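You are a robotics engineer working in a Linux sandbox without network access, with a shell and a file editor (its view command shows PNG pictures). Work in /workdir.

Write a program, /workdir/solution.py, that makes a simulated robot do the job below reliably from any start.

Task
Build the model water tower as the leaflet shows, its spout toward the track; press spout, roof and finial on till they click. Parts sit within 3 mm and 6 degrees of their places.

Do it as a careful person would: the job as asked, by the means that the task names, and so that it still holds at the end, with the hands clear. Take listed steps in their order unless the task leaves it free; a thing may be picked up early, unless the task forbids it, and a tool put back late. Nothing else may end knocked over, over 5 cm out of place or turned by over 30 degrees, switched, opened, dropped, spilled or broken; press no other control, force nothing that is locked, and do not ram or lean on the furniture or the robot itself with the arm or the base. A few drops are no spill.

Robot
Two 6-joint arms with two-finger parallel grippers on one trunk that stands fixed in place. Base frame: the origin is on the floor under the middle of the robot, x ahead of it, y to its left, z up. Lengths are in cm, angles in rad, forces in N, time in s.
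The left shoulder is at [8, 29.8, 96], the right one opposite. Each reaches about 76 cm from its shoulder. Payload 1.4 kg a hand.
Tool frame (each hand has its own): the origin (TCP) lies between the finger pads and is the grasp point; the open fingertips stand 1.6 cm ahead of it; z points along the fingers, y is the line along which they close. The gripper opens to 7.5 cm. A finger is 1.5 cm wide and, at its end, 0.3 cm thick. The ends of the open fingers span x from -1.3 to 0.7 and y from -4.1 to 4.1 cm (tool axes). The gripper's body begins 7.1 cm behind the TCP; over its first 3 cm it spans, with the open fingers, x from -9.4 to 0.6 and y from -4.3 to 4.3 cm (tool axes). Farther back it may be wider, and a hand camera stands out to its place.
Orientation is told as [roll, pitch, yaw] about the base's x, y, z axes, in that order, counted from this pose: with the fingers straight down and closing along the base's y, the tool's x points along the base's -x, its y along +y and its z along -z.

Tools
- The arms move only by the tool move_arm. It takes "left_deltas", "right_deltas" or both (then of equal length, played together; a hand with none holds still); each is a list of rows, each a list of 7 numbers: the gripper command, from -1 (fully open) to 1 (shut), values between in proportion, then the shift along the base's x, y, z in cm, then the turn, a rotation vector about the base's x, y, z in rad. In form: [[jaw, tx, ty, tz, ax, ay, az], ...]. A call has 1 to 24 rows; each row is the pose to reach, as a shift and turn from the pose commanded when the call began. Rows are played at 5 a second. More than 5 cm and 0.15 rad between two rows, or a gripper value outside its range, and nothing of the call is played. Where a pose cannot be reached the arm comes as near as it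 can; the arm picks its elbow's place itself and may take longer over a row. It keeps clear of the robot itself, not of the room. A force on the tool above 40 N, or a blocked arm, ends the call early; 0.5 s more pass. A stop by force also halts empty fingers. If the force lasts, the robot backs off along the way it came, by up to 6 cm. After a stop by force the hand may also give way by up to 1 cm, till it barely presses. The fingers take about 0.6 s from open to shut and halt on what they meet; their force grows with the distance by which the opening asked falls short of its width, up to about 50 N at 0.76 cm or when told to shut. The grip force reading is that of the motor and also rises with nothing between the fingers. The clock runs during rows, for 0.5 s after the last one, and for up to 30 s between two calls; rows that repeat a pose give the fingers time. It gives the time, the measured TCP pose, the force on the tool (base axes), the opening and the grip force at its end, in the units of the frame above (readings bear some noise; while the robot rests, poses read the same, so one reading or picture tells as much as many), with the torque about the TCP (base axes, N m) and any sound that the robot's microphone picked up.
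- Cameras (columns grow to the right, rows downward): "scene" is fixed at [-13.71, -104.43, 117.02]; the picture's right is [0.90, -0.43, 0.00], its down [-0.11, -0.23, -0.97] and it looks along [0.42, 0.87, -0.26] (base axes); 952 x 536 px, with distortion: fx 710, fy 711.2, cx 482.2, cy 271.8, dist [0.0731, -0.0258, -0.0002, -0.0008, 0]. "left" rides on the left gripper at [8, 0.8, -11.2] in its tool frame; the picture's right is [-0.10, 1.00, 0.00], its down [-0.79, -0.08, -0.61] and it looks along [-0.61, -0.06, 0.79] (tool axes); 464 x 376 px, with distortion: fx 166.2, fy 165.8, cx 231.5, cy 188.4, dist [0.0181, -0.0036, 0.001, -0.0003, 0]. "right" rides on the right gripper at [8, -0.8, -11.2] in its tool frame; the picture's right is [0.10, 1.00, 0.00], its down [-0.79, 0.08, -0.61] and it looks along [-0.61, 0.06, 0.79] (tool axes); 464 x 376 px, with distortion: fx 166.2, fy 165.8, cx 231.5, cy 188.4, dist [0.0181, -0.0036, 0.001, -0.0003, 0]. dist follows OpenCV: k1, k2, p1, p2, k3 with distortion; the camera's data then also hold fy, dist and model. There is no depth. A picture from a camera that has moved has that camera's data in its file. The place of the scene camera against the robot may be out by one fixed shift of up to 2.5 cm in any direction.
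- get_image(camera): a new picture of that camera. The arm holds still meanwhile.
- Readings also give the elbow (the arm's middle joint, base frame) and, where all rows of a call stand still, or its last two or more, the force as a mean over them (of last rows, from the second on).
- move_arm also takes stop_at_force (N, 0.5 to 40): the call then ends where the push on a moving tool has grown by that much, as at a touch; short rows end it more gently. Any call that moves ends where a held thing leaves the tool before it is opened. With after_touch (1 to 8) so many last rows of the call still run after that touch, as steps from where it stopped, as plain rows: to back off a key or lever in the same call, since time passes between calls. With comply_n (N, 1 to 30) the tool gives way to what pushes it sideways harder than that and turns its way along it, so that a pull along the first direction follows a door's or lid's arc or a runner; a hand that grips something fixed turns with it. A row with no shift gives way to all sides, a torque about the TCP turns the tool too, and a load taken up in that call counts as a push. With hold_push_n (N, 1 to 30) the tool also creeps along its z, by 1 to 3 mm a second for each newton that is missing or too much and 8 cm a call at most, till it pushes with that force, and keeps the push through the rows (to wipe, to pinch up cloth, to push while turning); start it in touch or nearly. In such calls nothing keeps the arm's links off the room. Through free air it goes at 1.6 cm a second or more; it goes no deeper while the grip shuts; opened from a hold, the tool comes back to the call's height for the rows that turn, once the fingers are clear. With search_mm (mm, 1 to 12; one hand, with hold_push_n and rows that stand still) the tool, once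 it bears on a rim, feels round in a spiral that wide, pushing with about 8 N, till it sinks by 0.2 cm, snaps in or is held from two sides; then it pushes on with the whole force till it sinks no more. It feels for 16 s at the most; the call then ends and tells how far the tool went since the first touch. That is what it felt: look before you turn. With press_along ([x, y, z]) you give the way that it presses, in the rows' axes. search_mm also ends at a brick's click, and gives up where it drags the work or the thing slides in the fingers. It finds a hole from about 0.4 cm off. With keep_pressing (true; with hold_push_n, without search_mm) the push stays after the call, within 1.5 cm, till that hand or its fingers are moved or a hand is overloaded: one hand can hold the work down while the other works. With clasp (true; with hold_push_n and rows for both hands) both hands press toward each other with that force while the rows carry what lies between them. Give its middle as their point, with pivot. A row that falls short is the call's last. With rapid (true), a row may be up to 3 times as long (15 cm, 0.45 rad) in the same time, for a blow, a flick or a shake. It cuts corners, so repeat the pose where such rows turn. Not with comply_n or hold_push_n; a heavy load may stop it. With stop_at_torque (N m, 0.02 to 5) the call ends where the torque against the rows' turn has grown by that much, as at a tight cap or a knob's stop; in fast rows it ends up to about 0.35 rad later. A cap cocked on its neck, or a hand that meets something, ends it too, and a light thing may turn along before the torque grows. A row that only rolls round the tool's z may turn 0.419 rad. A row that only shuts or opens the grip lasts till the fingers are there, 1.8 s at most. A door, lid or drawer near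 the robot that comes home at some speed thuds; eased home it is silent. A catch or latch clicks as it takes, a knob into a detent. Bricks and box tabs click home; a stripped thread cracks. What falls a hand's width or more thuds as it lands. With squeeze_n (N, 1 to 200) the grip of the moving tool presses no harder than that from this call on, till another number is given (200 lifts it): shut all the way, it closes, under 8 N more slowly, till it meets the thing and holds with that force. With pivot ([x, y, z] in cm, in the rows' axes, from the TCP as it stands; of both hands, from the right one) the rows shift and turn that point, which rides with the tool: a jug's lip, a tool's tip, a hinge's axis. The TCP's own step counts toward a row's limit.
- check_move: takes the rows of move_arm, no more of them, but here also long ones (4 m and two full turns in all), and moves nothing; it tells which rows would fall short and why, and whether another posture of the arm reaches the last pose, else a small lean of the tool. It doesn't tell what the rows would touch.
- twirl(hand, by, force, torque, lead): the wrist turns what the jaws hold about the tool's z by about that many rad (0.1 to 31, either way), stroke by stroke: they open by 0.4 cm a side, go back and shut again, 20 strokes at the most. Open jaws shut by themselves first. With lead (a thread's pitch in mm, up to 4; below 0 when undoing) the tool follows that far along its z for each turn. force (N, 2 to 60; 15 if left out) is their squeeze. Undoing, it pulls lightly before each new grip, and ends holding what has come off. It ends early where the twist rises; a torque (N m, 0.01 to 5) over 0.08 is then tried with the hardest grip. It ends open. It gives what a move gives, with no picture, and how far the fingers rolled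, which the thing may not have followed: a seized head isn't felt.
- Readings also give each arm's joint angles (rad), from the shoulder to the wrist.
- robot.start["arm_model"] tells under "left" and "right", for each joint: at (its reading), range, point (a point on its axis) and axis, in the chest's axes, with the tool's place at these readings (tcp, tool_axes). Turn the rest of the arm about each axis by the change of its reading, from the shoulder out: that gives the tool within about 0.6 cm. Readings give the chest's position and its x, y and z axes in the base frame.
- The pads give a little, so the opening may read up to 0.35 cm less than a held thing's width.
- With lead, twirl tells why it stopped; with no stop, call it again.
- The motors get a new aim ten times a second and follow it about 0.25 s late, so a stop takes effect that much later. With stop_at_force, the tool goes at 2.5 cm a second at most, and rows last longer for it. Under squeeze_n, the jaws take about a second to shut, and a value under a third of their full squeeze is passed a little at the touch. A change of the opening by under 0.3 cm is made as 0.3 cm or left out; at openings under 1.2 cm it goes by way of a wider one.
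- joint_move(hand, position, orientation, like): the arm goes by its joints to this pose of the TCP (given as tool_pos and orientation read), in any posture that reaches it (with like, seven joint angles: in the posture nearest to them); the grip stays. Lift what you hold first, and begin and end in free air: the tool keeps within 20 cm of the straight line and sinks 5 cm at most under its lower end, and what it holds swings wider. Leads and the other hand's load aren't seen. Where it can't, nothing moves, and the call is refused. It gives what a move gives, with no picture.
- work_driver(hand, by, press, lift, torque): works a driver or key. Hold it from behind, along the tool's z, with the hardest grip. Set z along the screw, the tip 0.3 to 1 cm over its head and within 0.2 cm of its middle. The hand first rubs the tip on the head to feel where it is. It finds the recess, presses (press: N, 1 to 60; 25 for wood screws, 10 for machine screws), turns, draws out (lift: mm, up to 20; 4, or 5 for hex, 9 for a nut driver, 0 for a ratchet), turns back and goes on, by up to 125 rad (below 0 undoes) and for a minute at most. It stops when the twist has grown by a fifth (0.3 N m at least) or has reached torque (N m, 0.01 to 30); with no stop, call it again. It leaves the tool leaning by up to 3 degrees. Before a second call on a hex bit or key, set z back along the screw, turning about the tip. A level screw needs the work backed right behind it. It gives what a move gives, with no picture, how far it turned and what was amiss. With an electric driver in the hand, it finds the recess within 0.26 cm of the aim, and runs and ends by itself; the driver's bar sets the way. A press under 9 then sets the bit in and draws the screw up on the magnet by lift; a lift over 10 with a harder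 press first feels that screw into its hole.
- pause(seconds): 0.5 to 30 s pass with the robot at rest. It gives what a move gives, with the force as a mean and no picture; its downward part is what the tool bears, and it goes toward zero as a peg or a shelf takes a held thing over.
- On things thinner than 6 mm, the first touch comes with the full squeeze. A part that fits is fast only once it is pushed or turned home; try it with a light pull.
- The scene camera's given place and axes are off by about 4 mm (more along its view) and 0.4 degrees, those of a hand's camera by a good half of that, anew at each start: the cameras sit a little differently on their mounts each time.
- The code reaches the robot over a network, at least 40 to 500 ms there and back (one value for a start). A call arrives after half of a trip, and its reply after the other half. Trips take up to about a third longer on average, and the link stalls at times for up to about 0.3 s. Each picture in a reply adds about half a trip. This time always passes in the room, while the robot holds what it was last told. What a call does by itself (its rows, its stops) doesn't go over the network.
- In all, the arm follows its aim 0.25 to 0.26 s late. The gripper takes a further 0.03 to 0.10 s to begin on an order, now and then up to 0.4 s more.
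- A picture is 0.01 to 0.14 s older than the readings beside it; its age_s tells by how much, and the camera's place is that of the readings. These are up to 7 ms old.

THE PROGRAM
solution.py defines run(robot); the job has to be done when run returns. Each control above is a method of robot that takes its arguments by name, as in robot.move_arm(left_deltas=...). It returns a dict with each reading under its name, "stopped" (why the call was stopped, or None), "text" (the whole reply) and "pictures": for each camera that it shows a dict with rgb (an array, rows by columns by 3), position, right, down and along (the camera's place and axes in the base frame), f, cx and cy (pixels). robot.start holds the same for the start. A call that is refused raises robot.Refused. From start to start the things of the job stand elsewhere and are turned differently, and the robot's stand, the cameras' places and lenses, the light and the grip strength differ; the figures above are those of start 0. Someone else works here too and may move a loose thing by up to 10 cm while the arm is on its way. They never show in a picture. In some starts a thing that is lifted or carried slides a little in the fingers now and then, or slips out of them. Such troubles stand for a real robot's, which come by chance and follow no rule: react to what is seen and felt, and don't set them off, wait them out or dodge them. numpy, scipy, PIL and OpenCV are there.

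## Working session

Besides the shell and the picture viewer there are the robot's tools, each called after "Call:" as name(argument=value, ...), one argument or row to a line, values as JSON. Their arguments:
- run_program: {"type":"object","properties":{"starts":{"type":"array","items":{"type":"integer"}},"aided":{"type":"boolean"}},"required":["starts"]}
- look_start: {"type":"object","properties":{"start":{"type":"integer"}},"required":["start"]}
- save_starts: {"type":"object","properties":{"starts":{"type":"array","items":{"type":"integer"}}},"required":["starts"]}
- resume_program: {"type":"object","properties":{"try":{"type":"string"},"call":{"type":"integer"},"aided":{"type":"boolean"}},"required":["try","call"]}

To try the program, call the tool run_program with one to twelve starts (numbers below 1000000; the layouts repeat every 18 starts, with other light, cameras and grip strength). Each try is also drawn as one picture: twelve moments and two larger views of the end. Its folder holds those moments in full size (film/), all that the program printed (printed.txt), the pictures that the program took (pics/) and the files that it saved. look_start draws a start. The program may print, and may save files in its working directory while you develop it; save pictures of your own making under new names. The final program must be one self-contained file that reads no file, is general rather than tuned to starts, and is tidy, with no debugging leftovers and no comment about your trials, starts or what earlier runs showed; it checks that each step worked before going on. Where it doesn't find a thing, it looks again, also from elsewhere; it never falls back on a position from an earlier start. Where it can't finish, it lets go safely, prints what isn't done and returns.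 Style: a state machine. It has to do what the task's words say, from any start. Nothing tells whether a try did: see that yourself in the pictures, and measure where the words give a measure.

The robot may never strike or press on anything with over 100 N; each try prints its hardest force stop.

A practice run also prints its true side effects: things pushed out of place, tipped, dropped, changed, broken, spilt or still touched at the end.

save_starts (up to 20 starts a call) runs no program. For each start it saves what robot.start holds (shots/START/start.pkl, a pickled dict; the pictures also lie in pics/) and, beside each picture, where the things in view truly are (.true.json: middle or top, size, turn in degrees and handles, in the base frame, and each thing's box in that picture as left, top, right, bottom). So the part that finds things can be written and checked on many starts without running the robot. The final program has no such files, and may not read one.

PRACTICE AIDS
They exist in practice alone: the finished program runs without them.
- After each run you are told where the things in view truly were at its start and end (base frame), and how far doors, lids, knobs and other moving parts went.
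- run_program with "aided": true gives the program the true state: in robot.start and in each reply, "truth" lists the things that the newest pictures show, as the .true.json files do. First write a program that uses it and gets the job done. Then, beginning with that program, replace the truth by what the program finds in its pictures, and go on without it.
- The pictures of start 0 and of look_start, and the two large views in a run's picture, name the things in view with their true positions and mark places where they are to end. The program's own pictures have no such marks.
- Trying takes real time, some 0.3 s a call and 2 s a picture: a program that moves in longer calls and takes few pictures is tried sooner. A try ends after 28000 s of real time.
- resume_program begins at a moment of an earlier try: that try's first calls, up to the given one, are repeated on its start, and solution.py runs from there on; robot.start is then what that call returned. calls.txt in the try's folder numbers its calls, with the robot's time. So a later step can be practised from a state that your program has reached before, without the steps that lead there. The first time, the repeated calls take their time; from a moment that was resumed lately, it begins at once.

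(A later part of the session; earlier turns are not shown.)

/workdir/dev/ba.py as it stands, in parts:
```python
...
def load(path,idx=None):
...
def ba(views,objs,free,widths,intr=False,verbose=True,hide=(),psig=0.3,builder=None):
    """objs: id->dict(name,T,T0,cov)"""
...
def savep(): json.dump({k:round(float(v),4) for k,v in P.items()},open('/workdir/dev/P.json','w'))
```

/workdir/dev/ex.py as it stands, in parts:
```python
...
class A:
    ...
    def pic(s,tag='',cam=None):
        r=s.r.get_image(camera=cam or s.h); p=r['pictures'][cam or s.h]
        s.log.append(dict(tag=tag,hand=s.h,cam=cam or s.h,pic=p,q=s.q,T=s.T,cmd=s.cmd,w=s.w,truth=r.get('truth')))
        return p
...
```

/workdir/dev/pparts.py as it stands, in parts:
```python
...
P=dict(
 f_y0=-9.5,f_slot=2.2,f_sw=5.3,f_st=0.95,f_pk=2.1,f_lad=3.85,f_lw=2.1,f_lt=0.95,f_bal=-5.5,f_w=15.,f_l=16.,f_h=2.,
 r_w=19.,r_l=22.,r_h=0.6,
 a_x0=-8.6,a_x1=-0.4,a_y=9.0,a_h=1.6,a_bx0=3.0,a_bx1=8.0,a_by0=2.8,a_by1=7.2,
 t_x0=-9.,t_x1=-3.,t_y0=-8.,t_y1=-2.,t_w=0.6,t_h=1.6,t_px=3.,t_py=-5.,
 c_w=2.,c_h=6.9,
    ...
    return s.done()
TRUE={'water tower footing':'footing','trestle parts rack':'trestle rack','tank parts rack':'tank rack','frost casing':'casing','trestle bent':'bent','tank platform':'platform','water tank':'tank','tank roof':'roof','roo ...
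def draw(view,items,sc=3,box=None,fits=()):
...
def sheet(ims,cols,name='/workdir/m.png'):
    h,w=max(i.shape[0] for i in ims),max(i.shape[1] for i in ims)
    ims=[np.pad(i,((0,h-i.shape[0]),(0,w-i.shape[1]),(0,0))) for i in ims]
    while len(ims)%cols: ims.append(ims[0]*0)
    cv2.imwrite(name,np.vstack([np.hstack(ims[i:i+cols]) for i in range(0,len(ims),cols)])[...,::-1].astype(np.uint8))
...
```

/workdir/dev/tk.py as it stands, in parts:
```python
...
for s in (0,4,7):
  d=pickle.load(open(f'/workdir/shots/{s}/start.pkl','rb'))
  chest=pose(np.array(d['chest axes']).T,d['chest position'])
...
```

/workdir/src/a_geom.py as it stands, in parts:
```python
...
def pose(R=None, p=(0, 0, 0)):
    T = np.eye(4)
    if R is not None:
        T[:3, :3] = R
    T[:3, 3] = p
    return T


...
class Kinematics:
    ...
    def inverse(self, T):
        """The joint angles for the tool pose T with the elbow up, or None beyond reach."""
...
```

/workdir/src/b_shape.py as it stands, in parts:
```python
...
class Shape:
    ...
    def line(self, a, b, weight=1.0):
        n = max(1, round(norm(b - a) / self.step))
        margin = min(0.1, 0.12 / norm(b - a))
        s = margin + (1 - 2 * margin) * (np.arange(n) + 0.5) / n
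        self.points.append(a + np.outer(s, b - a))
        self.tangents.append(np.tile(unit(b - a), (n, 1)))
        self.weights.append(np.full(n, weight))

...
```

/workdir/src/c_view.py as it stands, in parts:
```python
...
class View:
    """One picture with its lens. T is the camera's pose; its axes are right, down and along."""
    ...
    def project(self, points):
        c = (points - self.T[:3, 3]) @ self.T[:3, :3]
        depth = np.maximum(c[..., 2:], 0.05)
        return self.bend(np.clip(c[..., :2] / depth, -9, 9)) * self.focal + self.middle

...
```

View /workdir/m.png

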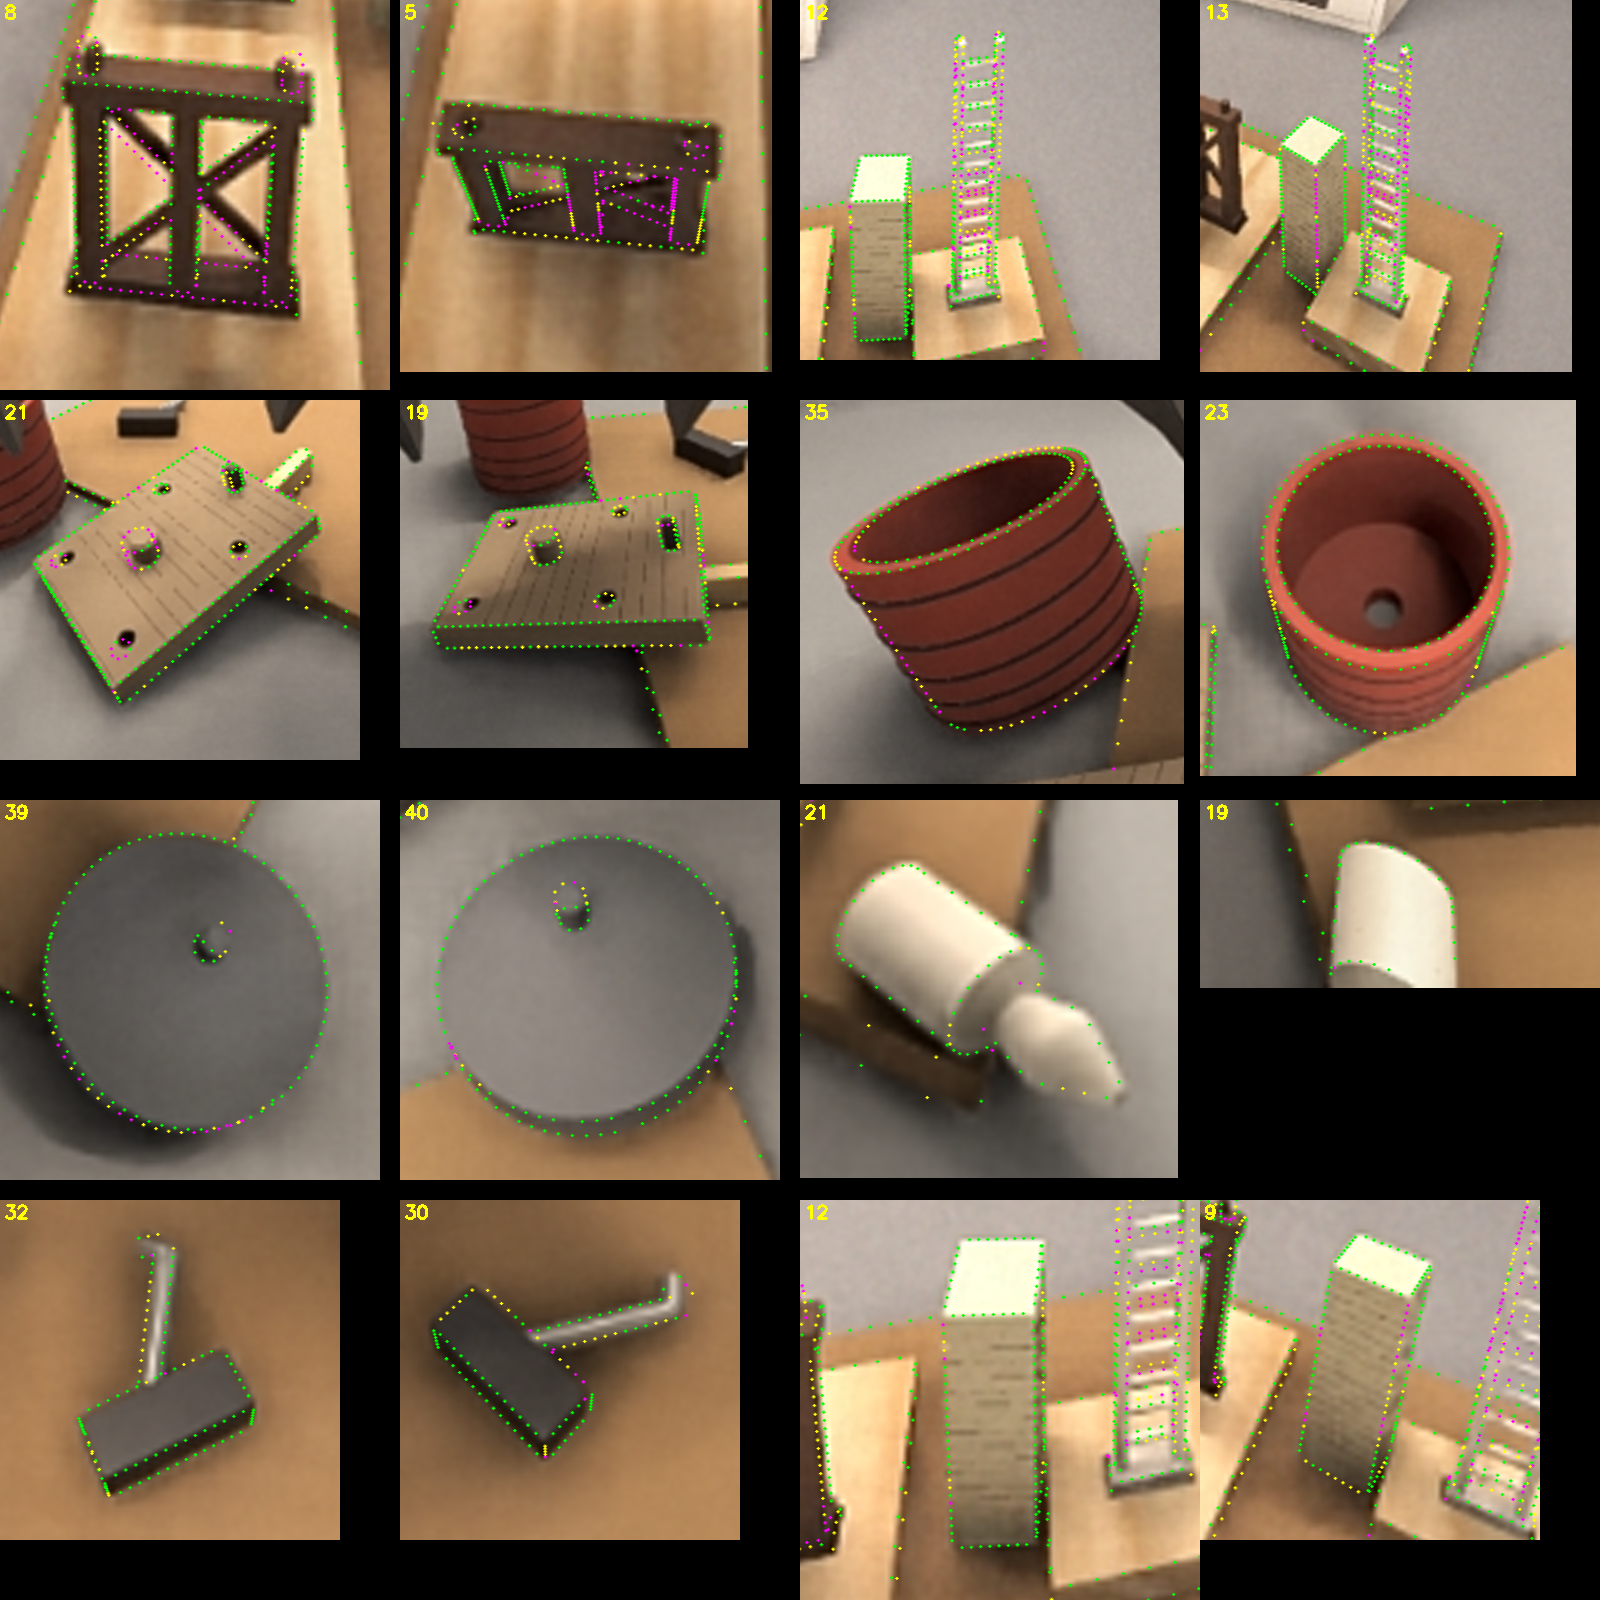

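```bash
cd /workdir/dev; cat > t6.py <<'E'
from ba import *
vs,objs=pickle.load(open('ba5.pkl','rb'))
P.update(p_hy=2.1,p_y0=-4.9,p_y1=2.8,p_hx=2.1,b_px=2.1,p_bh=1.4,b_h=7.45,b_post=2.1,b_dz0=1.2,b_dz1=6.5)
free='f_y0 f_slot f_sw f_st f_pk f_lad f_lw f_lt f_bal f_h r_w r_l r_h a_x0 a_x1 a_y a_h a_bx0 a_bx1 a_by0 a_by1 t_x0 t_x1 t_y0 t_y1 t_w t_h c_w c_h b_w b_t b_sill b_cap b_top b_h b_px b_pr b_post b_pw b_pt b_mw b_dw b_dz0 b_dz1 p_w p_y0 p_y1 p_t p_hx p_hy p_hr p_br p_bh p_gy p_gw p_gl p_gh k_r k_h k_ri o_r o_z1 o_z2 o_nr o_h n_r n_z1 n_r2 n_r3 n_z3 n_h s_w s_l s_h s_z0 s_y1 s_z1 s_y2 s_z2 s_r'.split()
ba(vs,objs,free,[2,2,1.5,1.5,1,1,.7,.7,.5,.5],psig=.1)
savep(); pickle.dump((vs,objs),open('ba6.pkl','wb'))
for h in ('left','right'):
    print(h); ba([v for v in vs if v.e['hand']==h],{k:dict(o,T0=o['T'],cov=np.eye(6)*1e-8) for k,o in objs.items()},[],[.7,.5,.5],intr=True)
E
time python3 t6.py
cat > t7.py <<'E'
from ba import *
vs,objs=pickle.load(open('ba6.pkl','rb'))
d=pickle.load(open('/workdir/shots/4/start.pkl','rb')); chest=pose(np.array(d['chest axes']).T,d['chest position'])
for h in ('left','right'):
    k=Kinematics(d['arm_model'][h],chest)
    for v in vs:
        if v.e['hand']!=h: continue
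        e=v.e; Tt=v.T@inv(v.mount); g=gap(e['T'],Tt); R=e['T'][:3,:3]
        print(v.i,g[:3].round(2),np.degrees(g[3:]).round(2),'tool',(g[:3]@R).round(2),np.degrees(g[3:]@R).round(2),'dq',np.degrees(k.inverse(Tt)-k.inverse(e['T'])).round(1),e['q'].round(1))
E
python3 t7.py
```

```text
{'footing': '0.81 rms 0.18', 'trestle rack': '0.72 rms 0.22', 'tank rack': '0.73 rms 0.21', 'roof': '0.61 rms 0.24', 'bent': '0.61 rms 0.25', 'casing': '0.66 rms 0.24', 'ladder': '0.35 rms 0.38', 'platform': '0.73 rms 0.22', 'tank': '0.79 rms 0.20', 'finial': '0.77 rms 0.21', 'spout': '0.75 rms 0.23'}
f_y0=-9.814(0.002) f_slot=2.100(0.002) f_sw=5.262(0.008) f_st=0.854(0.003) f_pk=2.053(0.005) f_lad=3.699(0.004) f_lw=2.064(0.011) f_lt=0.855(0.007) f_bal=-5.494(0.003) f_h=1.954(0.004) r_w=18.973(0.008) r_l=22.000(0.009) r_h=0.565(0.004) a_x0=-8.521(0.005) a_x1=-0.525(0.005) a_y=9.012(0.005) a_h=1.586(0.005) a_bx0=3.026(0.007) a_bx1=8.007(0.009) a_by0=3.034(0.008) a_by1=7.012(0.011) t_x0=-7.779(0.007) t_x1=-3.221(0.005) t_y0=-8.518(0.005) t_y1=-3.005(0.004) t_w=0.573(0.003) t_h=1.565(0.005) c_w=2.023(0.006) c_h=6.838(0.017) b_w=5.197(0.010) b_t=0.789(0.005) b_sill=1.256(0.024) b_cap=6.332(0.023) b_top=6.948(0.021) b_h=7.452(0.023) b_px=2.001(0.007) b_pr=0.176(0.006) b_post=2.104(0.004) b_pw=0.533(0.007) b_pt=0.797(0.008) b_mw=0.535(0.010) b_dw=0.068(0.019) b_dz0=1.257(0.049) b_dz1=6.452(0.048) p_w=5.815(0.004) p_y0=-4.604(0.004) p_y1=3.106(0.004) p_t=0.761(0.006) p_hx=2.005(0.003) p_hy=2.107(0.003) p_hr=0.251(0.002) p_br=0.502(0.005) p_bh=1.473(0.015) p_gy=-3.900(0.005) p_gw=0.420(0.007) p_gl=0.439(0.008) p_gh=1.606(0.011) k_r=2.812(0.002) k_h=4.914(0.009) k_ri=2.488(0.002) o_r=2.949(0.002) o_z1=1.479(0.008) o_z2=3.038(0.014) o_nr=0.320(0.008) o_h=3.510(0.016) n_r=0.654(0.002) n_z1=1.224(0.006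) n_r2=0.225(0.016) n_r3=0.437(0.007) n_z3=1.803(0.013) n_h=2.385(0.015) s_w=1.132(0.008) s_l=1.147(0.004) s_h=2.999(0.006) s_z0=1.308(0.013) s_y1=-3.086(0.018) s_z1=2.952(0.014) s_y2=-3.567(0.077) s_z2=2.538(0.066) s_r=0.130(0.004)
left
{'tank rack': '0.74 rms 0.21', 'platform': '0.73 rms 0.21', 'tank': '0.79 rms 0.20', 'finial': '0.77 rms 0.21', 'spout': '0.75 rms 0.23', 'trestle rack': '0.66 rms 0.24', 'footing': '0.80 rms 0.20', 'roof': '0.61 rms 0.23'}

intr [1. 1.] [-0.246 -0.708]
right
{'footing': '0.84 rms 0.16', 'trestle rack': '0.76 rms 0.20', 'tank rack': '0.74 rms 0.22', 'roof': '0.59 rms 0.29', 'bent': '0.63 rms 0.24', 'casing': '0.66 rms 0.24', 'ladder': '0.36 rms 0.37'}

intr [1.001 1.001] [-0.353 -0.347]
14 [-0.05  0.21  0.19] [-0.86 -3.06  0.32] tool [ 0.07  0.21 -0.19] [ 0.51 -3.13 -0.39] dq [-0.5 -3.1  4.6 -4.6 -0.5 -0.2] [0.1 0.7 1.6 0.8 1.6 0. ]
15 [-0.14  0.04  0.35] [ 0.06 -3.24  0.21] tool [ 0.03  0.16 -0.35] [ 2.84 -1.56 -0.25] dq [-0.1 -3.3  4.4 -4.4 -0.1  0.1] [-0.   0.6  1.8  0.8  1.6  1. ]
16 [0.21 0.04 0.25] [-1.48 -2.82  0.38] tool [-0.02  0.21 -0.25] [-2.34 -2.15 -0.45] dq [-0.4 -2.4  3.1 -3.9 -0.6 -0. ] [ 0.3  0.6  1.8  0.7  1.6 -1. ]
17 [-0.08  0.13  0.53] [ 0.6  -3.11  0.22] tool [-0.04  0.07 -0.54] [3.15 0.06 0.42] dq [-0.3 -3.   3.5 -3.6 -0.  -0.1] [-0.2  0.5  2.   0.6  1.4  1.6]
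18 [ 0.17 -0.31  0.34] [-1.89 -2.33  0.29] tool [-0.14  0.3  -0.37] [-2.8  -0.69 -0.88] dq [ 0.  -1.9  2.1 -3.  -0.7  0.4] [ 0.4  0.5  2.1  0.5  1.8 -1.6]
19 [-0.21  0.22  0.67] [-0.77 -3.03 -0.05] tool [-0.12  0.2  -0.7 ] [ 0.39 -3.09 -0.2 ] dq [-0.6 -2.8  3.6 -3.8 -0.6 -0.3] [ 0.1  0.4  2.3 -0.   1.6  0. ]
20 [-0.26 -0.04  0.46] [-1.04 -2.93  0.13] tool [-0.02  0.14 -0.51] [ 2.28 -1.58 -1.41] dq [-0.  -2.8  3.8 -3.9 -0.3  0.3] [0.2 0.4 2.2 0.2 2.  0.8]
21 [0.1  0.35 0.64] [-0.59 -3.06  0.02] tool [-0.12  0.31 -0.66] [-1.82 -2.36  0.93] dq [-0.9 -2.4  2.8 -3.2 -0.8 -0.7] [ 0.   0.4  2.2  0.2  1.2 -0.8]
22 [-0.11  0.26  0.14] [-0.72 -2.99  0.33] tool [ 0.13  0.26 -0.13] [ 0.46 -3.04 -0.41] dq [-0.5 -4.8  8.4 -6.7 -0.4 -0.1] [0.1 1.1 0.9 1.2 1.6 0. ]
23 [-0.15  0.01  0.3 ] [ 0.08 -2.94  0.25] tool [ 0.06  0.15 -0.3 ] [ 2.61 -1.36 -0.28] dq [-0.  -3.7  5.8 -5.1 -0.   0.2] [-0.   0.9  1.2  1.   1.6  1.1]
24 [0.23 0.19 0.26] [-1.35 -2.8   0.46] tool [ 0.12  0.29 -0.25] [-2.29 -2.09 -0.52] dq [-0.6 -2.8  4.2 -4.4 -0.7 -0.1] [ 0.2  0.9  1.3  1.   1.6 -1. ]
25 [-0.1   0.07  0.55] [ 0.48 -2.97  0.1 ] tool [ 0.02  0.1  -0.55] [2.96 0.24 0.51] dq [-0.1 -3.1  4.1 -4.  -0.  -0. ] [-0.2  0.7  1.6  0.8  1.4  1.6]
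26 [ 0.22 -0.11  0.41] [-1.65 -1.99  0.36] tool [ 0.07  0.26 -0.4 ] [-2.36 -0.69 -0.87] dq [-0.3 -1.8  1.9 -2.6 -0.8  0.1] [ 0.4  0.7  1.7  0.7  1.8 -1.6]
27 [-0.26  0.15  0.7 ] [-0.61 -3.09 -0.22] tool [-0.1   0.14 -0.74] [ 0.4  -3.14 -0.03] dq [-0.3 -3.   4.2 -4.3 -0.5 -0.3] [0.1 0.5 1.9 0.2 1.6 0. ]
28 [-0.32 -0.07  0.53] [-0.53 -2.99  0.31] tool [-0.    0.16 -0.6 ] [ 1.92 -1.89 -1.42] dq [ 0.2 -3.   4.4 -4.2  0.2  0.5] [0.2 0.6 1.8 0.4 2.  0.8]
29 [0.07 0.41 0.62] [-0.54 -2.96  0.08] tool [-0.06  0.32 -0.67] [-1.74 -2.31  0.84] dq [-0.8 -2.4  3.2 -3.6 -0.7 -0.5] [ 0.   0.6  1.8  0.4  1.2 -0.8]
30 [-0.14 -0.03  0.05] [-1.31 -2.66  0.19] tool [ 0.13 -0.07 -0.05] [ 0.46 -2.92 -0.27] dq [-0.1 -4.3  7.8 -6.4 -0.4  0.1] [0.3 1.1 0.9 1.1 1.6 0. ]
31 [-0.2  -0.19  0.23] [-0.71 -2.92  0.17] tool [ 0.27  0.05 -0.23] [ 2.71 -1.28 -0.21] dq [ 0.2 -3.6  6.  -5.4 -0.2  0.4] [0.2 0.9 1.3 1.  1.6 1.1]
32 [ 0.13 -0.15  0.22] [-1.82 -2.4   0.37] tool [-0.16  0.12 -0.22] [-2.26 -1.98 -0.44] dq [-0.1 -2.6  4.1 -4.4 -0.5  0.3] [ 0.5  0.9  1.3  0.9  1.6 -1. ]
33 [-0.12 -0.11  0.45] [-0.19 -2.69  0.26] tool [ 0.19  0.14 -0.42] [2.68 0.25 0.29] dq [ 0.2 -2.8  4.  -4.  -0.   0.4] [0.1 0.8 1.6 0.8 1.4 1.7]
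34 [ 0.09 -0.39  0.28] [-2.07 -1.93  0.33] tool [-0.2   0.31 -0.32] [-2.66 -0.53 -0.89] dq [ 0.1 -1.7  2.4 -3.3 -0.6  0.5] [ 0.6  0.7  1.7  0.7  1.8 -1.6]
35 [-0.24 -0.01  0.59] [-1.19 -2.66 -0.18] tool [-0.09 -0.08 -0.63] [ 0.39 -2.89 -0.04] dq [-0.  -2.5  3.9 -4.3 -0.3 -0. ] [0.3 0.6 1.9 0.1 1.6 0. ]
36 [-0.33 -0.16  0.41] [-1.5  -2.55  0.01] tool [ 0.12  0.02 -0.54] [ 2.22 -1.52 -1.23] dq [ 0.2 -2.7  4.3 -4.4 -0.3  0.4] [0.4 0.7 1.8 0.4 2.  0.8]
37 [0.07 0.11 0.53] [-1.13 -2.7  -0.02] tool [-0.19  0.11 -0.49] [-1.65 -2.25  0.9 ] dq [-0.3 -2.2  3.4 -4.  -0.5 -0.2] [ 0.3  0.7  1.8  0.3  1.2 -0.8]
38 [-0.26 -0.36 -0.07] [-2.35 -1.88  0.28] tool [-0.07 -0.44  0.06] [ 0.4  -2.97 -0.34] dq [ 0.5 -2.4  3.9 -4.5 -0.3  0.7] [0.8 0.7 1.6 0.8 1.6 0. ]
39 [-0.39 -0.42  0.13] [-1.76 -2.3   0.19] tool [ 0.53 -0.21 -0.13] [ 2.56 -1.34 -0.23] dq [ 0.8 -2.6  3.8 -4.1 -0.1  1. ] [0.6 0.6 1.8 0.8 1.6 1.1]
40 [-0.21 -0.67  0.07] [-2.5  -1.16  0.4 ] tool [-0.7   0.06 -0.07] [-2.02 -1.86 -0.46] dq [ 0.6 -1.4  1.9 -3.2 -0.4  1. ] [ 1.   0.6  1.8  0.7  1.6 -1. ]
41 [-0.34 -0.46  0.42] [-0.81 -2.61  0.37] tool [ 0.63  0.13 -0.3 ] [ 2.73 -0.36  0.16] dq [ 1.2 -2.8  3.2 -3.4  0.4  1.6] [0.5 0.5 2.  0.6 1.4 1.6]
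42 [-0.42 -0.89  0.17] [-2.59 -0.37  0.45] tool [-0.74  0.6  -0.3 ] [-2.33 -0.84 -0.95] dq [ 1.  -0.8  0.6 -2.  -0.7  1.5] [ 1.1  0.4  2.1  0.7  1.8 -1.6]
43 [-0.43 -0.36  0.49] [-2.18 -1.9   0.05] tool [-0.18 -0.55 -0.47] [ 0.2  -2.88 -0.21] dq [ 1.  -2.4  2.8 -3.2  0.4  1. ] [0.8 0.2 2.3 0.2 1.6 0. ]
44 [-0.65 -0.46  0.3 ] [-2.3  -1.52  0.14] tool [ 0.45 -0.42 -0.59] [ 2.01 -1.41 -1.26] dq [ 1.3 -2.2  2.7 -2.6  0.2  1.6] [0.9 0.3 2.2 0.4 2.  0.9]
45 [-0.11 -0.4   0.46] [-1.97 -1.92  0.07] tool [-0.57 -0.11 -0.22] [-1.69 -2.02  0.8 ] dq [ 0.5 -2.1  2.3 -3.2 -0.   0.7] [ 0.7  0.3  2.2  0.3  1.2 -0.8]
46 [-0.04  0.09  0.21] [-1.01 -3.1   0.36] tool [ 0.06  0.09 -0.21] [ 0.41 -3.22 -0.45] dq [-0.4 -3.1  3.5 -3.6 -0.4  0. ] [0.2 0.4 2.  0.7 1.6 0. ]
47 [ 0.61 -0.35  0.24] [3.01 2.55 1.46] tool [-0.04 -0.7  -0.26] [-3.76 -1.14 -1.49] dq [ 2.2  2.6 -4.4  4.6  2.8  3.8] [-0.   0.3  2.2  0.7  1.6  1. ]
48 [ 0.14 -0.08  0.26] [-1.95 -2.54  0.36] tool [-0.1   0.13 -0.25] [-2.14 -2.37 -0.42] dq [-0.4 -2.6  2.5 -2.9 -0.7 -0. ] [ 0.4  0.3  2.2  0.6  1.6 -1. ]
49 [-0.09  0.17  0.46] [ 0.71 -3.27  0.2 ] tool [-0.08  0.08 -0.48] [ 3.31 -0.27  0.46] dq [-0.5 -3.5  2.9 -2.7 -0.1 -0.3] [-0.2  0.2  2.4  0.6  1.4  1.5]
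50 [-0.12 -0.78  0.14] [-1.11 -2.65  0.28] tool [-0.7   0.29 -0.27] [-2.74  0.36 -0.83] dq [ 2.1 -1.2  1.4 -2.5  0.8  2.4] [ 0.6  0.2  2.4  0.5  1.8 -1.5]
51 [-0.02  0.01 -0.28] [-0.84 -3.44  0.61] tool [-0.09 -0.    0.26] [ 0.4  -3.51 -0.64] dq [-0.2 -3.2  4.6 -5.  -0.2  0.3] [0.2 0.9 1.5 1.2 1.6 0. ]
52 [-0.25  0.16  0.7 ] [-0.94 -3.02  0.11] tool [-0.09  0.12 -0.74] [ 0.28 -3.14 -0.3 ] dq [-0.5 -4.2  3.  -2.  -0.5 -0.2] [ 0.2 -0.   2.6  0.   1.6  0. ]
53 [-0.34 -0.28  0.46] [-1.34 -2.85 -0.02] tool [ 0.17 -0.03 -0.62] [ 2.41 -1.55 -1.3 ] dq [ 0.6 -3.6  3.1 -2.3 -0.2  0.8] [0.3 0.1 2.5 0.3 2.  0.9]
54 [0.1  0.3  0.56] [-0.83 -3.12  0.08] tool [-0.1   0.25 -0.58] [-1.92 -2.43  0.91] dq [-1.2 -3.1  2.4 -2.2 -0.9 -0.9] [ 0.1  0.   2.6  0.2  1.2 -0.8]
0 [ 0.06  0.03 -0.11] [-0.64  0.22 -0.61] tool [-0.06 -0.01  0.11] [0.36 0.57 0.61] dq [ 0.1  0.7 -0.9  0.7  0.4  0.7] [0.7 0.7 1.7 0.8 1.6 0. ]
1 [-0.11 -0.25 -0.11] [-1.    0.24 -0.78] tool [0.24 0.14 0.11] [-0.35  0.97  0.78] dq [ 0.   0.5 -0.4  0.8  0.5  0.8] [ 0.8  0.6  1.8  0.7  1.6 -0.8]
2 [-0.   -0.56 -0.11] [-0.93  0.43 -0.72] tool [0.3  0.47 0.11] [-1.01  0.14  0.72] dq [-0.5  0.3 -0.   0.7  0.3  0.2] [ 0.9  0.4  2.1  0.6  1.6 -1.7]
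3 [ 0.04 -0.52 -0.16] [-0.71 -0.01 -0.7 ] tool [0.25 0.42 0.26] [-0.78  0.38  0.49] dq [-0.4  0.2  0.4  0.2  0.3  0.4] [ 1.1  0.4  2.1  0.8  1.9 -1.4]
4 [-0.07 -0.07 -0.1 ] [-0.68  0.93 -0.56] tool [0.12 0.04 0.05] [-0.28  0.96  0.8 ] dq [ 0.1  0.7 -0.8  1.2  0.3  0.6] [ 0.6  0.2  2.3  0.3  1.3 -0.6]
5 [ 0.07  0.26 -0.02] [ 0.05  0.56 -0.72] tool [-0.08  0.25  0.03] [-0.01  0.54  0.73] dq [ 0.4  0.7 -0.7  0.6  0.   1.1] [ 0.   0.2  1.9  0.9  1.5 -0. ]
6 [-0.1   0.23  0.03] [-0.12  0.69 -0.68] tool [-0.06  0.24 -0.02] [-0.25  0.61  0.72] dq [ 0.4  0.5 -0.6  0.7  0.1  1.1] [ 0.1  0.2  1.9  0.9  1.5 -0.5]
7 [-0.35 -0.03  0.12] [-0.42  0.73 -0.66] tool [ 0.03  0.35 -0.12] [-0.66  0.43  0.73] dq [ 0.2 -0.  -0.2  0.9  0.2  0.9] [ 0.2  0.1  2.1  1.   1.5 -1.3]
8 [ 0.03  0.28 -0.09] [ 0.43  0.6  -0.63] tool [0.02 0.28 0.1 ] [-0.03  0.57  0.78] dq [ 0.6  0.7 -0.4  0.3  0.3  1.3] [ 0.  -0.4  2.6  0.4  1.5 -0. ]
9 [-0.13  0.33 -0.08] [ 0.37  0.98 -0.68] tool [-0.    0.35  0.1 ] [-0.31  0.63  1.03] dq [ 0.8  0.3 -0.2  0.4  0.4  1.5] [-0.2 -0.3  2.5  0.5  1.2 -0.6]
10 [ 0.17  0.38 -0.13] [ 0.53  0.75 -0.46] tool [-0.07  0.41  0.15] [-0.31  0.83  0.51] dq [ 0.4  1.2 -1.6  1.2 -0.3  0.9] [-0.2  0.6  1.1  1.3  1.5 -0. ]
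11 [ 0.43  0.21 -0.15] [ 0.42  0.83 -0.53] tool [-0.03  0.47  0.16] [0.54 0.78 0.5 ] dq [ 0.4  1.9 -2.6  1.6 -0.1  0.9] [-0.3  0.6  1.3  1.2  1.6  0.7]
12 [ 0.16  0.17 -0.14] [ 0.8   0.77 -0.68] tool [0.   0.2  0.18] [-0.03  0.91  0.93] dq [ 0.3  1.  -1.   0.9  0.1  1.1] [-0.3 -0.1  2.2  0.3  1.5 -0. ]
13 [-0.05  0.37 -0.02] [ 0.82  1.04 -0.61] tool [-0.06  0.36  0.08] [-0.5   0.64  1.21] dq [ 0.5  0.3 -0.5  0.9  0.3  1.3] [-0.4  0.   2.1  0.6  1.1 -0.7]
real	0m18.314s
user	0m17.834s
sys	0m0.944s
```

```bash
cd /workdir/dev; cat > t8.py <<'E'
from ba import *
ims=[]
for s in (0,2,3,4,7,9,13,15):
    d=pickle.load(open(f'/workdir/shots/{s}/start.pkl','rb'))
    k=3
    y,x=np.meshgrid(np.arange(85,-70,-1/k),np.arange(115,5,-1/k)); g=np.stack([x,y,x*0+72],-1)
    v=View(d['pictures']['scene'])
    im=cv2.remap(v.rgb,v.project(g).astype(np.float32),None,cv2.INTER_LINEAR)
    for yy in range(-60,81,20): cv2.line(im,((85-yy)*k,0),((85-yy)*k,999),(0,200,200) if yy else (255,0,0),1)
    for xx in range(20,111,20): cv2.line(im,(0,(115-xx)*k),(999,(115-xx)*k),(0,200,200),1)
    th={t['name']:t for c in ('scene','left','right') for t in json.load(open(f'/workdir/shots/{s}/pics/000_{c}.true.json'))['things']}
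    cv2.putText(im,'%d %s'%(s,th['tank parts rack']['centre'][:2]),(4,18),0,0.6,(255,255,0),2)
    ims.append(im)
sheet(ims,4)
E
python3 t8.py
```

```text
(no output)
```

View /workdir/m.png

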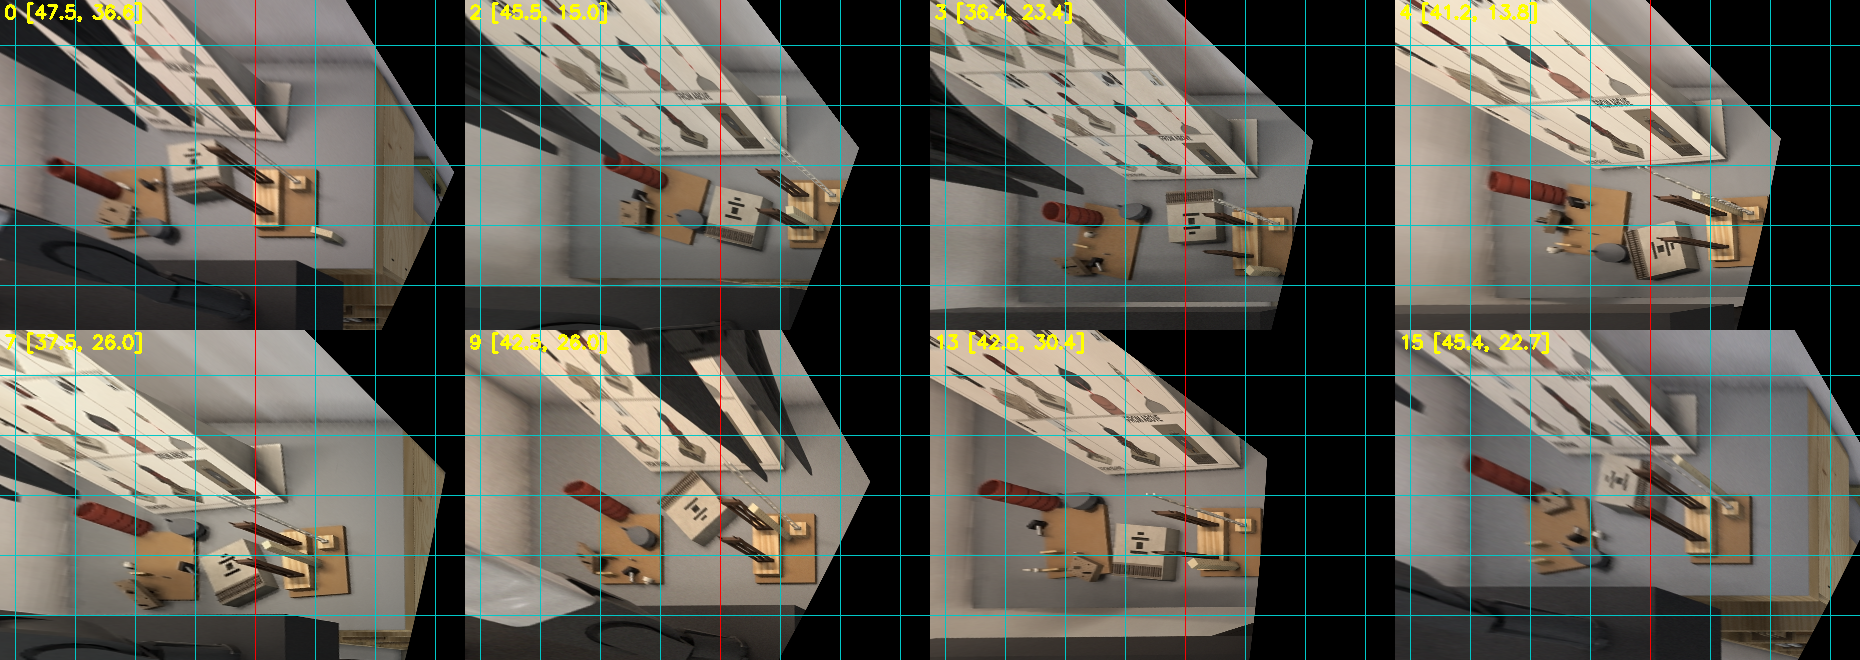

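```bash
cd /workdir; ls; ls src dev runs; wc -l src/* dev/*.py; cat src/a_geom.py
```

```text
dev
m.png
m1.png
m2.png
m3.png
pics
runs
shots
solution.py
src
start0
tt.py
dev:
P.json
__pycache__
ba.py
ba5.pkl
ba6.pkl
ex.py
pparts.py
rect.py
sh.py
sheet.py
t1.py
t2.py
t3.py
t4.py
t5.py
t6.py
t7.py
t8.py
tk.py

runs:
002_start4
003_start4
005_start4
006_start4

src:
__pycache__
a_geom.py
b_shape.py
c_view.py
      0 src/__pycache__
    187 src/a_geom.py
    147 src/b_shape.py
    221 src/c_view.py
     82 dev/ba.py
     53 dev/ex.py
     97 dev/pparts.py
     17 dev/rect.py
     13 dev/sh.py
     13 dev/sheet.py
     17 dev/t1.py
     14 dev/t2.py
     13 dev/t3.py
     14 dev/t4.py
     42 dev/t5.py
      8 dev/t6.py
      9 dev/t7.py
     14 dev/t8.py
     16 dev/tk.py
    977 total
import math

import cv2
import numpy as np

# ----------------------------------------------------------------------------
# Rigid motions (4 x 4 matrices, cm and rad)
# ----------------------------------------------------------------------------
X, Y, Z = np.eye(3)
HAND_DOWN = np.diag([-1.0, 1.0, -1.0])


def unit(v):
    v = np.asarray(v, float)
    return v / np.maximum(np.linalg.norm(v, axis=-1, keepdims=True), 1e-12)


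def norm(v):
    return float(np.linalg.norm(v))


def wrap(a):
    return (a + np.pi) % (2 * np.pi) - np.pi


def rot(v):
    return cv2.Rodrigues(np.asarray(v, float))[0]


def rotvec(R):
    w = 0.5 * np.array([R[2, 1] - R[1, 2], R[0, 2] - R[2, 0], R[1, 0] - R[0, 1]])
    s, c = norm(w), 0.5 * (R[0, 0] + R[1, 1] + R[2, 2] - 1)
    if s > 1e-4:
        return w * (math.atan2(s, c) / s)
    return w if c > 0 else cv2.Rodrigues(np.array(R))[0].ravel()


def pose(R=None, p=(0, 0, 0)):
    T = np.eye(4)
    if R is not None:
        T[:3, :3] = R
    T[:3, 3] = p
    return T


def inv(T):
    return pose(T[:3, :3].T, -T[:3, :3].T @ T[:3, 3])


def apply(T, pts):
    return np.asarray(pts, float) @ T[:3, :3].T + T[:3, 3]


def shifted(T, d):
    return pose(T[:3, :3], T[:3, 3] + d)


def nudged(T, d):
    """T shifted by d[:3] and turned about its own origin by d[3:], both in the parent's axes."""
    return pose(rot(d[3:6]) @ T[:3, :3], T[:3, 3] + d[:3])


def gap(A, B):
    """The nudge that takes A to B."""
    return np.r_[B[:3, 3] - A[:3, 3], rotvec(B[:3, :3] @ A[:3, :3].T)]


def between(A, B, s):
    return nudged(A, s * gap(A, B))


def yaw_of(T):
    return math.atan2(T[1, 0], T[0, 0])


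def angle(a, b):
    return math.acos(float(np.clip(unit(a) @ unit(b), -1, 1)))


def turn_onto(a, b):
    """The shortest rotation that takes direction a to direction b."""
    axis = np.cross(unit(a), unit(b))
    if norm(axis) < 1e-9:
        axis = np.cross(a, X if abs(unit(a)[0]) < 0.9 else Y)
    return rot(unit(axis) * angle(a, b))


def tool_axes(closing, fingers):
    y, z = unit(closing), unit(fingers)
    return np.column_stack([np.cross(y, z), y, z])


def from_rpy(rpy):
    return rot(Z * rpy[2]) @ rot(Y * rpy[1]) @ rot(X * rpy[0]) @ HAND_DOWN


def to_rpy(R):
    M = R @ HAND_DOWN
    return [math.atan2(M[2, 1], M[2, 2]), -math.asin(float(np.clip(M[2, 0], -1, 1))),
            math.atan2(M[1, 0], M[0, 0])]


# ----------------------------------------------------------------------------
# Arm kinematics: base turn, three parallel pitch joints, wrist yaw, wrist roll
# ----------------------------------------------------------------------------
REAL_JOINTS = [0, 1, 3, 4, 5, 6]


class Kinematics:
    def __init__(self, model, chest):
        self.at = np.array(model["at"])[REAL_JOINTS]
        self.limits = np.array(model["range"])[REAL_JOINTS]
        self.points = apply(chest, np.array(model["point"])[REAL_JOINTS])
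        self.axes = unit(np.array(model["axis"])[REAL_JOINTS] @ chest[:3, :3].T)
        u, _, vt = np.linalg.svd(np.array(model["tool_axes"]).T)
        self.tool = chest @ pose(u @ vt, model["tcp"])
        p, a = self.points, self.axes
        wrist = p[5] + a[5] * ((p[4] - p[5]) @ a[5])
        self.wrist_in_tool = apply(inv(self.tool), wrist)
        out = unit(np.cross(a[1], Z))
        self.azimuth = math.atan2(out[1], out[0])
        flat = [np.array([(v - p[0]) @ out, v[2]]) for v in (p[1], p[2], p[3], wrist)]
        self.shoulder = flat[0]
        self.lengths = [norm(flat[i + 1] - flat[i]) for i in range(3)]
        self.slopes = [math.atan2(*(flat[i + 1] - flat[i])[::-1]) for i in range(3)]
        self.sense = np.sign([a[0, 2], 1, 1, 1, a[4] @ out if abs(a[4] @ out) > 0.1 else 1, 1])
        hand = unit(wrist - p[3])
        self.yaw_sense = np.sign(a[4] @ np.cross(hand, a[1]))
        along = a[5] * np.sign(a[5] @ self.tool[:3, 2])
        self.roll_sense = np.sign(a[5] @ along)
        self.yaw_at = math.asin(along @ a[1])
        across = self.tool[:3, :3].T @ np.cross(hand, a[1])
        self.roll_at = math.atan2(across[1], across[0])

    def chain(self, q):
        """The joints' points and axes, and the tool's pose, at the joint angles q."""
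        T = np.eye(4)
        points, axes = np.zeros((6, 3)), np.zeros((6, 3))
        for i in range(6):
            points[i], axes[i] = apply(T, self.points[i]), T[:3, :3] @ self.axes[i]
            R = rot(self.axes[i] * (q[i] - self.at[i]))
            T = T @ pose(R, self.points[i] - R @ self.points[i])
        return points, axes, T @ self.tool

    def forward(self, q):
        return self.chain(q)[2]

    def jacobian(self, q):
        points, axes, T = self.chain(q)
        return np.vstack([np.cross(axes, T[:3, 3] - points).T, axes.T])

    def inverse(self, T):
        """The joint angles for the tool pose T with the elbow up, or None beyond reach."""
        w = apply(T, self.wrist_in_tool)
        dx, dy = w[:2] - self.points[0, :2]
        azimuth = math.atan2(dy, dx)
        out = np.array([math.cos(azimuth), math.sin(azimuth), 0])
        side = np.array([-out[1], out[0], 0])
        along = T[:3, 2]
        slope = math.atan2(along[2], along @ out)
        slope -= 2 * np.pi * (slope > np.pi / 2)
        hand = out * math.cos(slope) + Z * math.sin(slope)
        a, b, c = self.lengths
        r = math.hypot(dx, dy) - c * math.cos(slope) - self.shoulder[0]
        h = w[2] - c * math.sin(slope) - self.shoulder[1]
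        d = math.hypot(r, h)
        if not abs(a - b) + 5 < d < a + b:
            return None
        upper = math.atan2(h, r) + math.acos((a * a + d * d - b * b) / (2 * a * d))
        fore = upper - math.acos((d * d - a * a - b * b) / (2 * a * b))
        pitch = np.array(self.slopes) - [upper, fore, slope]
        across = np.array([hand[1] * side[2] - hand[2] * side[1], hand[2] * side[0] - hand[0] * side[2],
                           hand[0] * side[1] - hand[1] * side[0]]) @ T[:3, :3]
        q = self.at + [self.sense[0] * wrap(azimuth - self.azimuth), pitch[0], pitch[1] - pitch[0],
                       pitch[2] - pitch[1],
                       self.yaw_sense * (math.asin(max(-1.0, min(1.0, along @ side))) - self.yaw_at),
                       -self.roll_sense * (math.atan2(across[1], across[0]) - self.roll_at)]
        q[5] = wrap(q[5])
        return q

    def slack(self, T):
        """How far (rad) the pose keeps from the joints' limits; below zero it is out of reach."""
        q = self.inverse(T)
        if q is None:
            return -1.0
        room = np.minimum(q - self.limits[:, 0], self.limits[:, 1] - q)
        return float((room - [0, 0, 0.25, 0, 0.2, 0]).min())wc: src/__pycache__: Is a directory
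```

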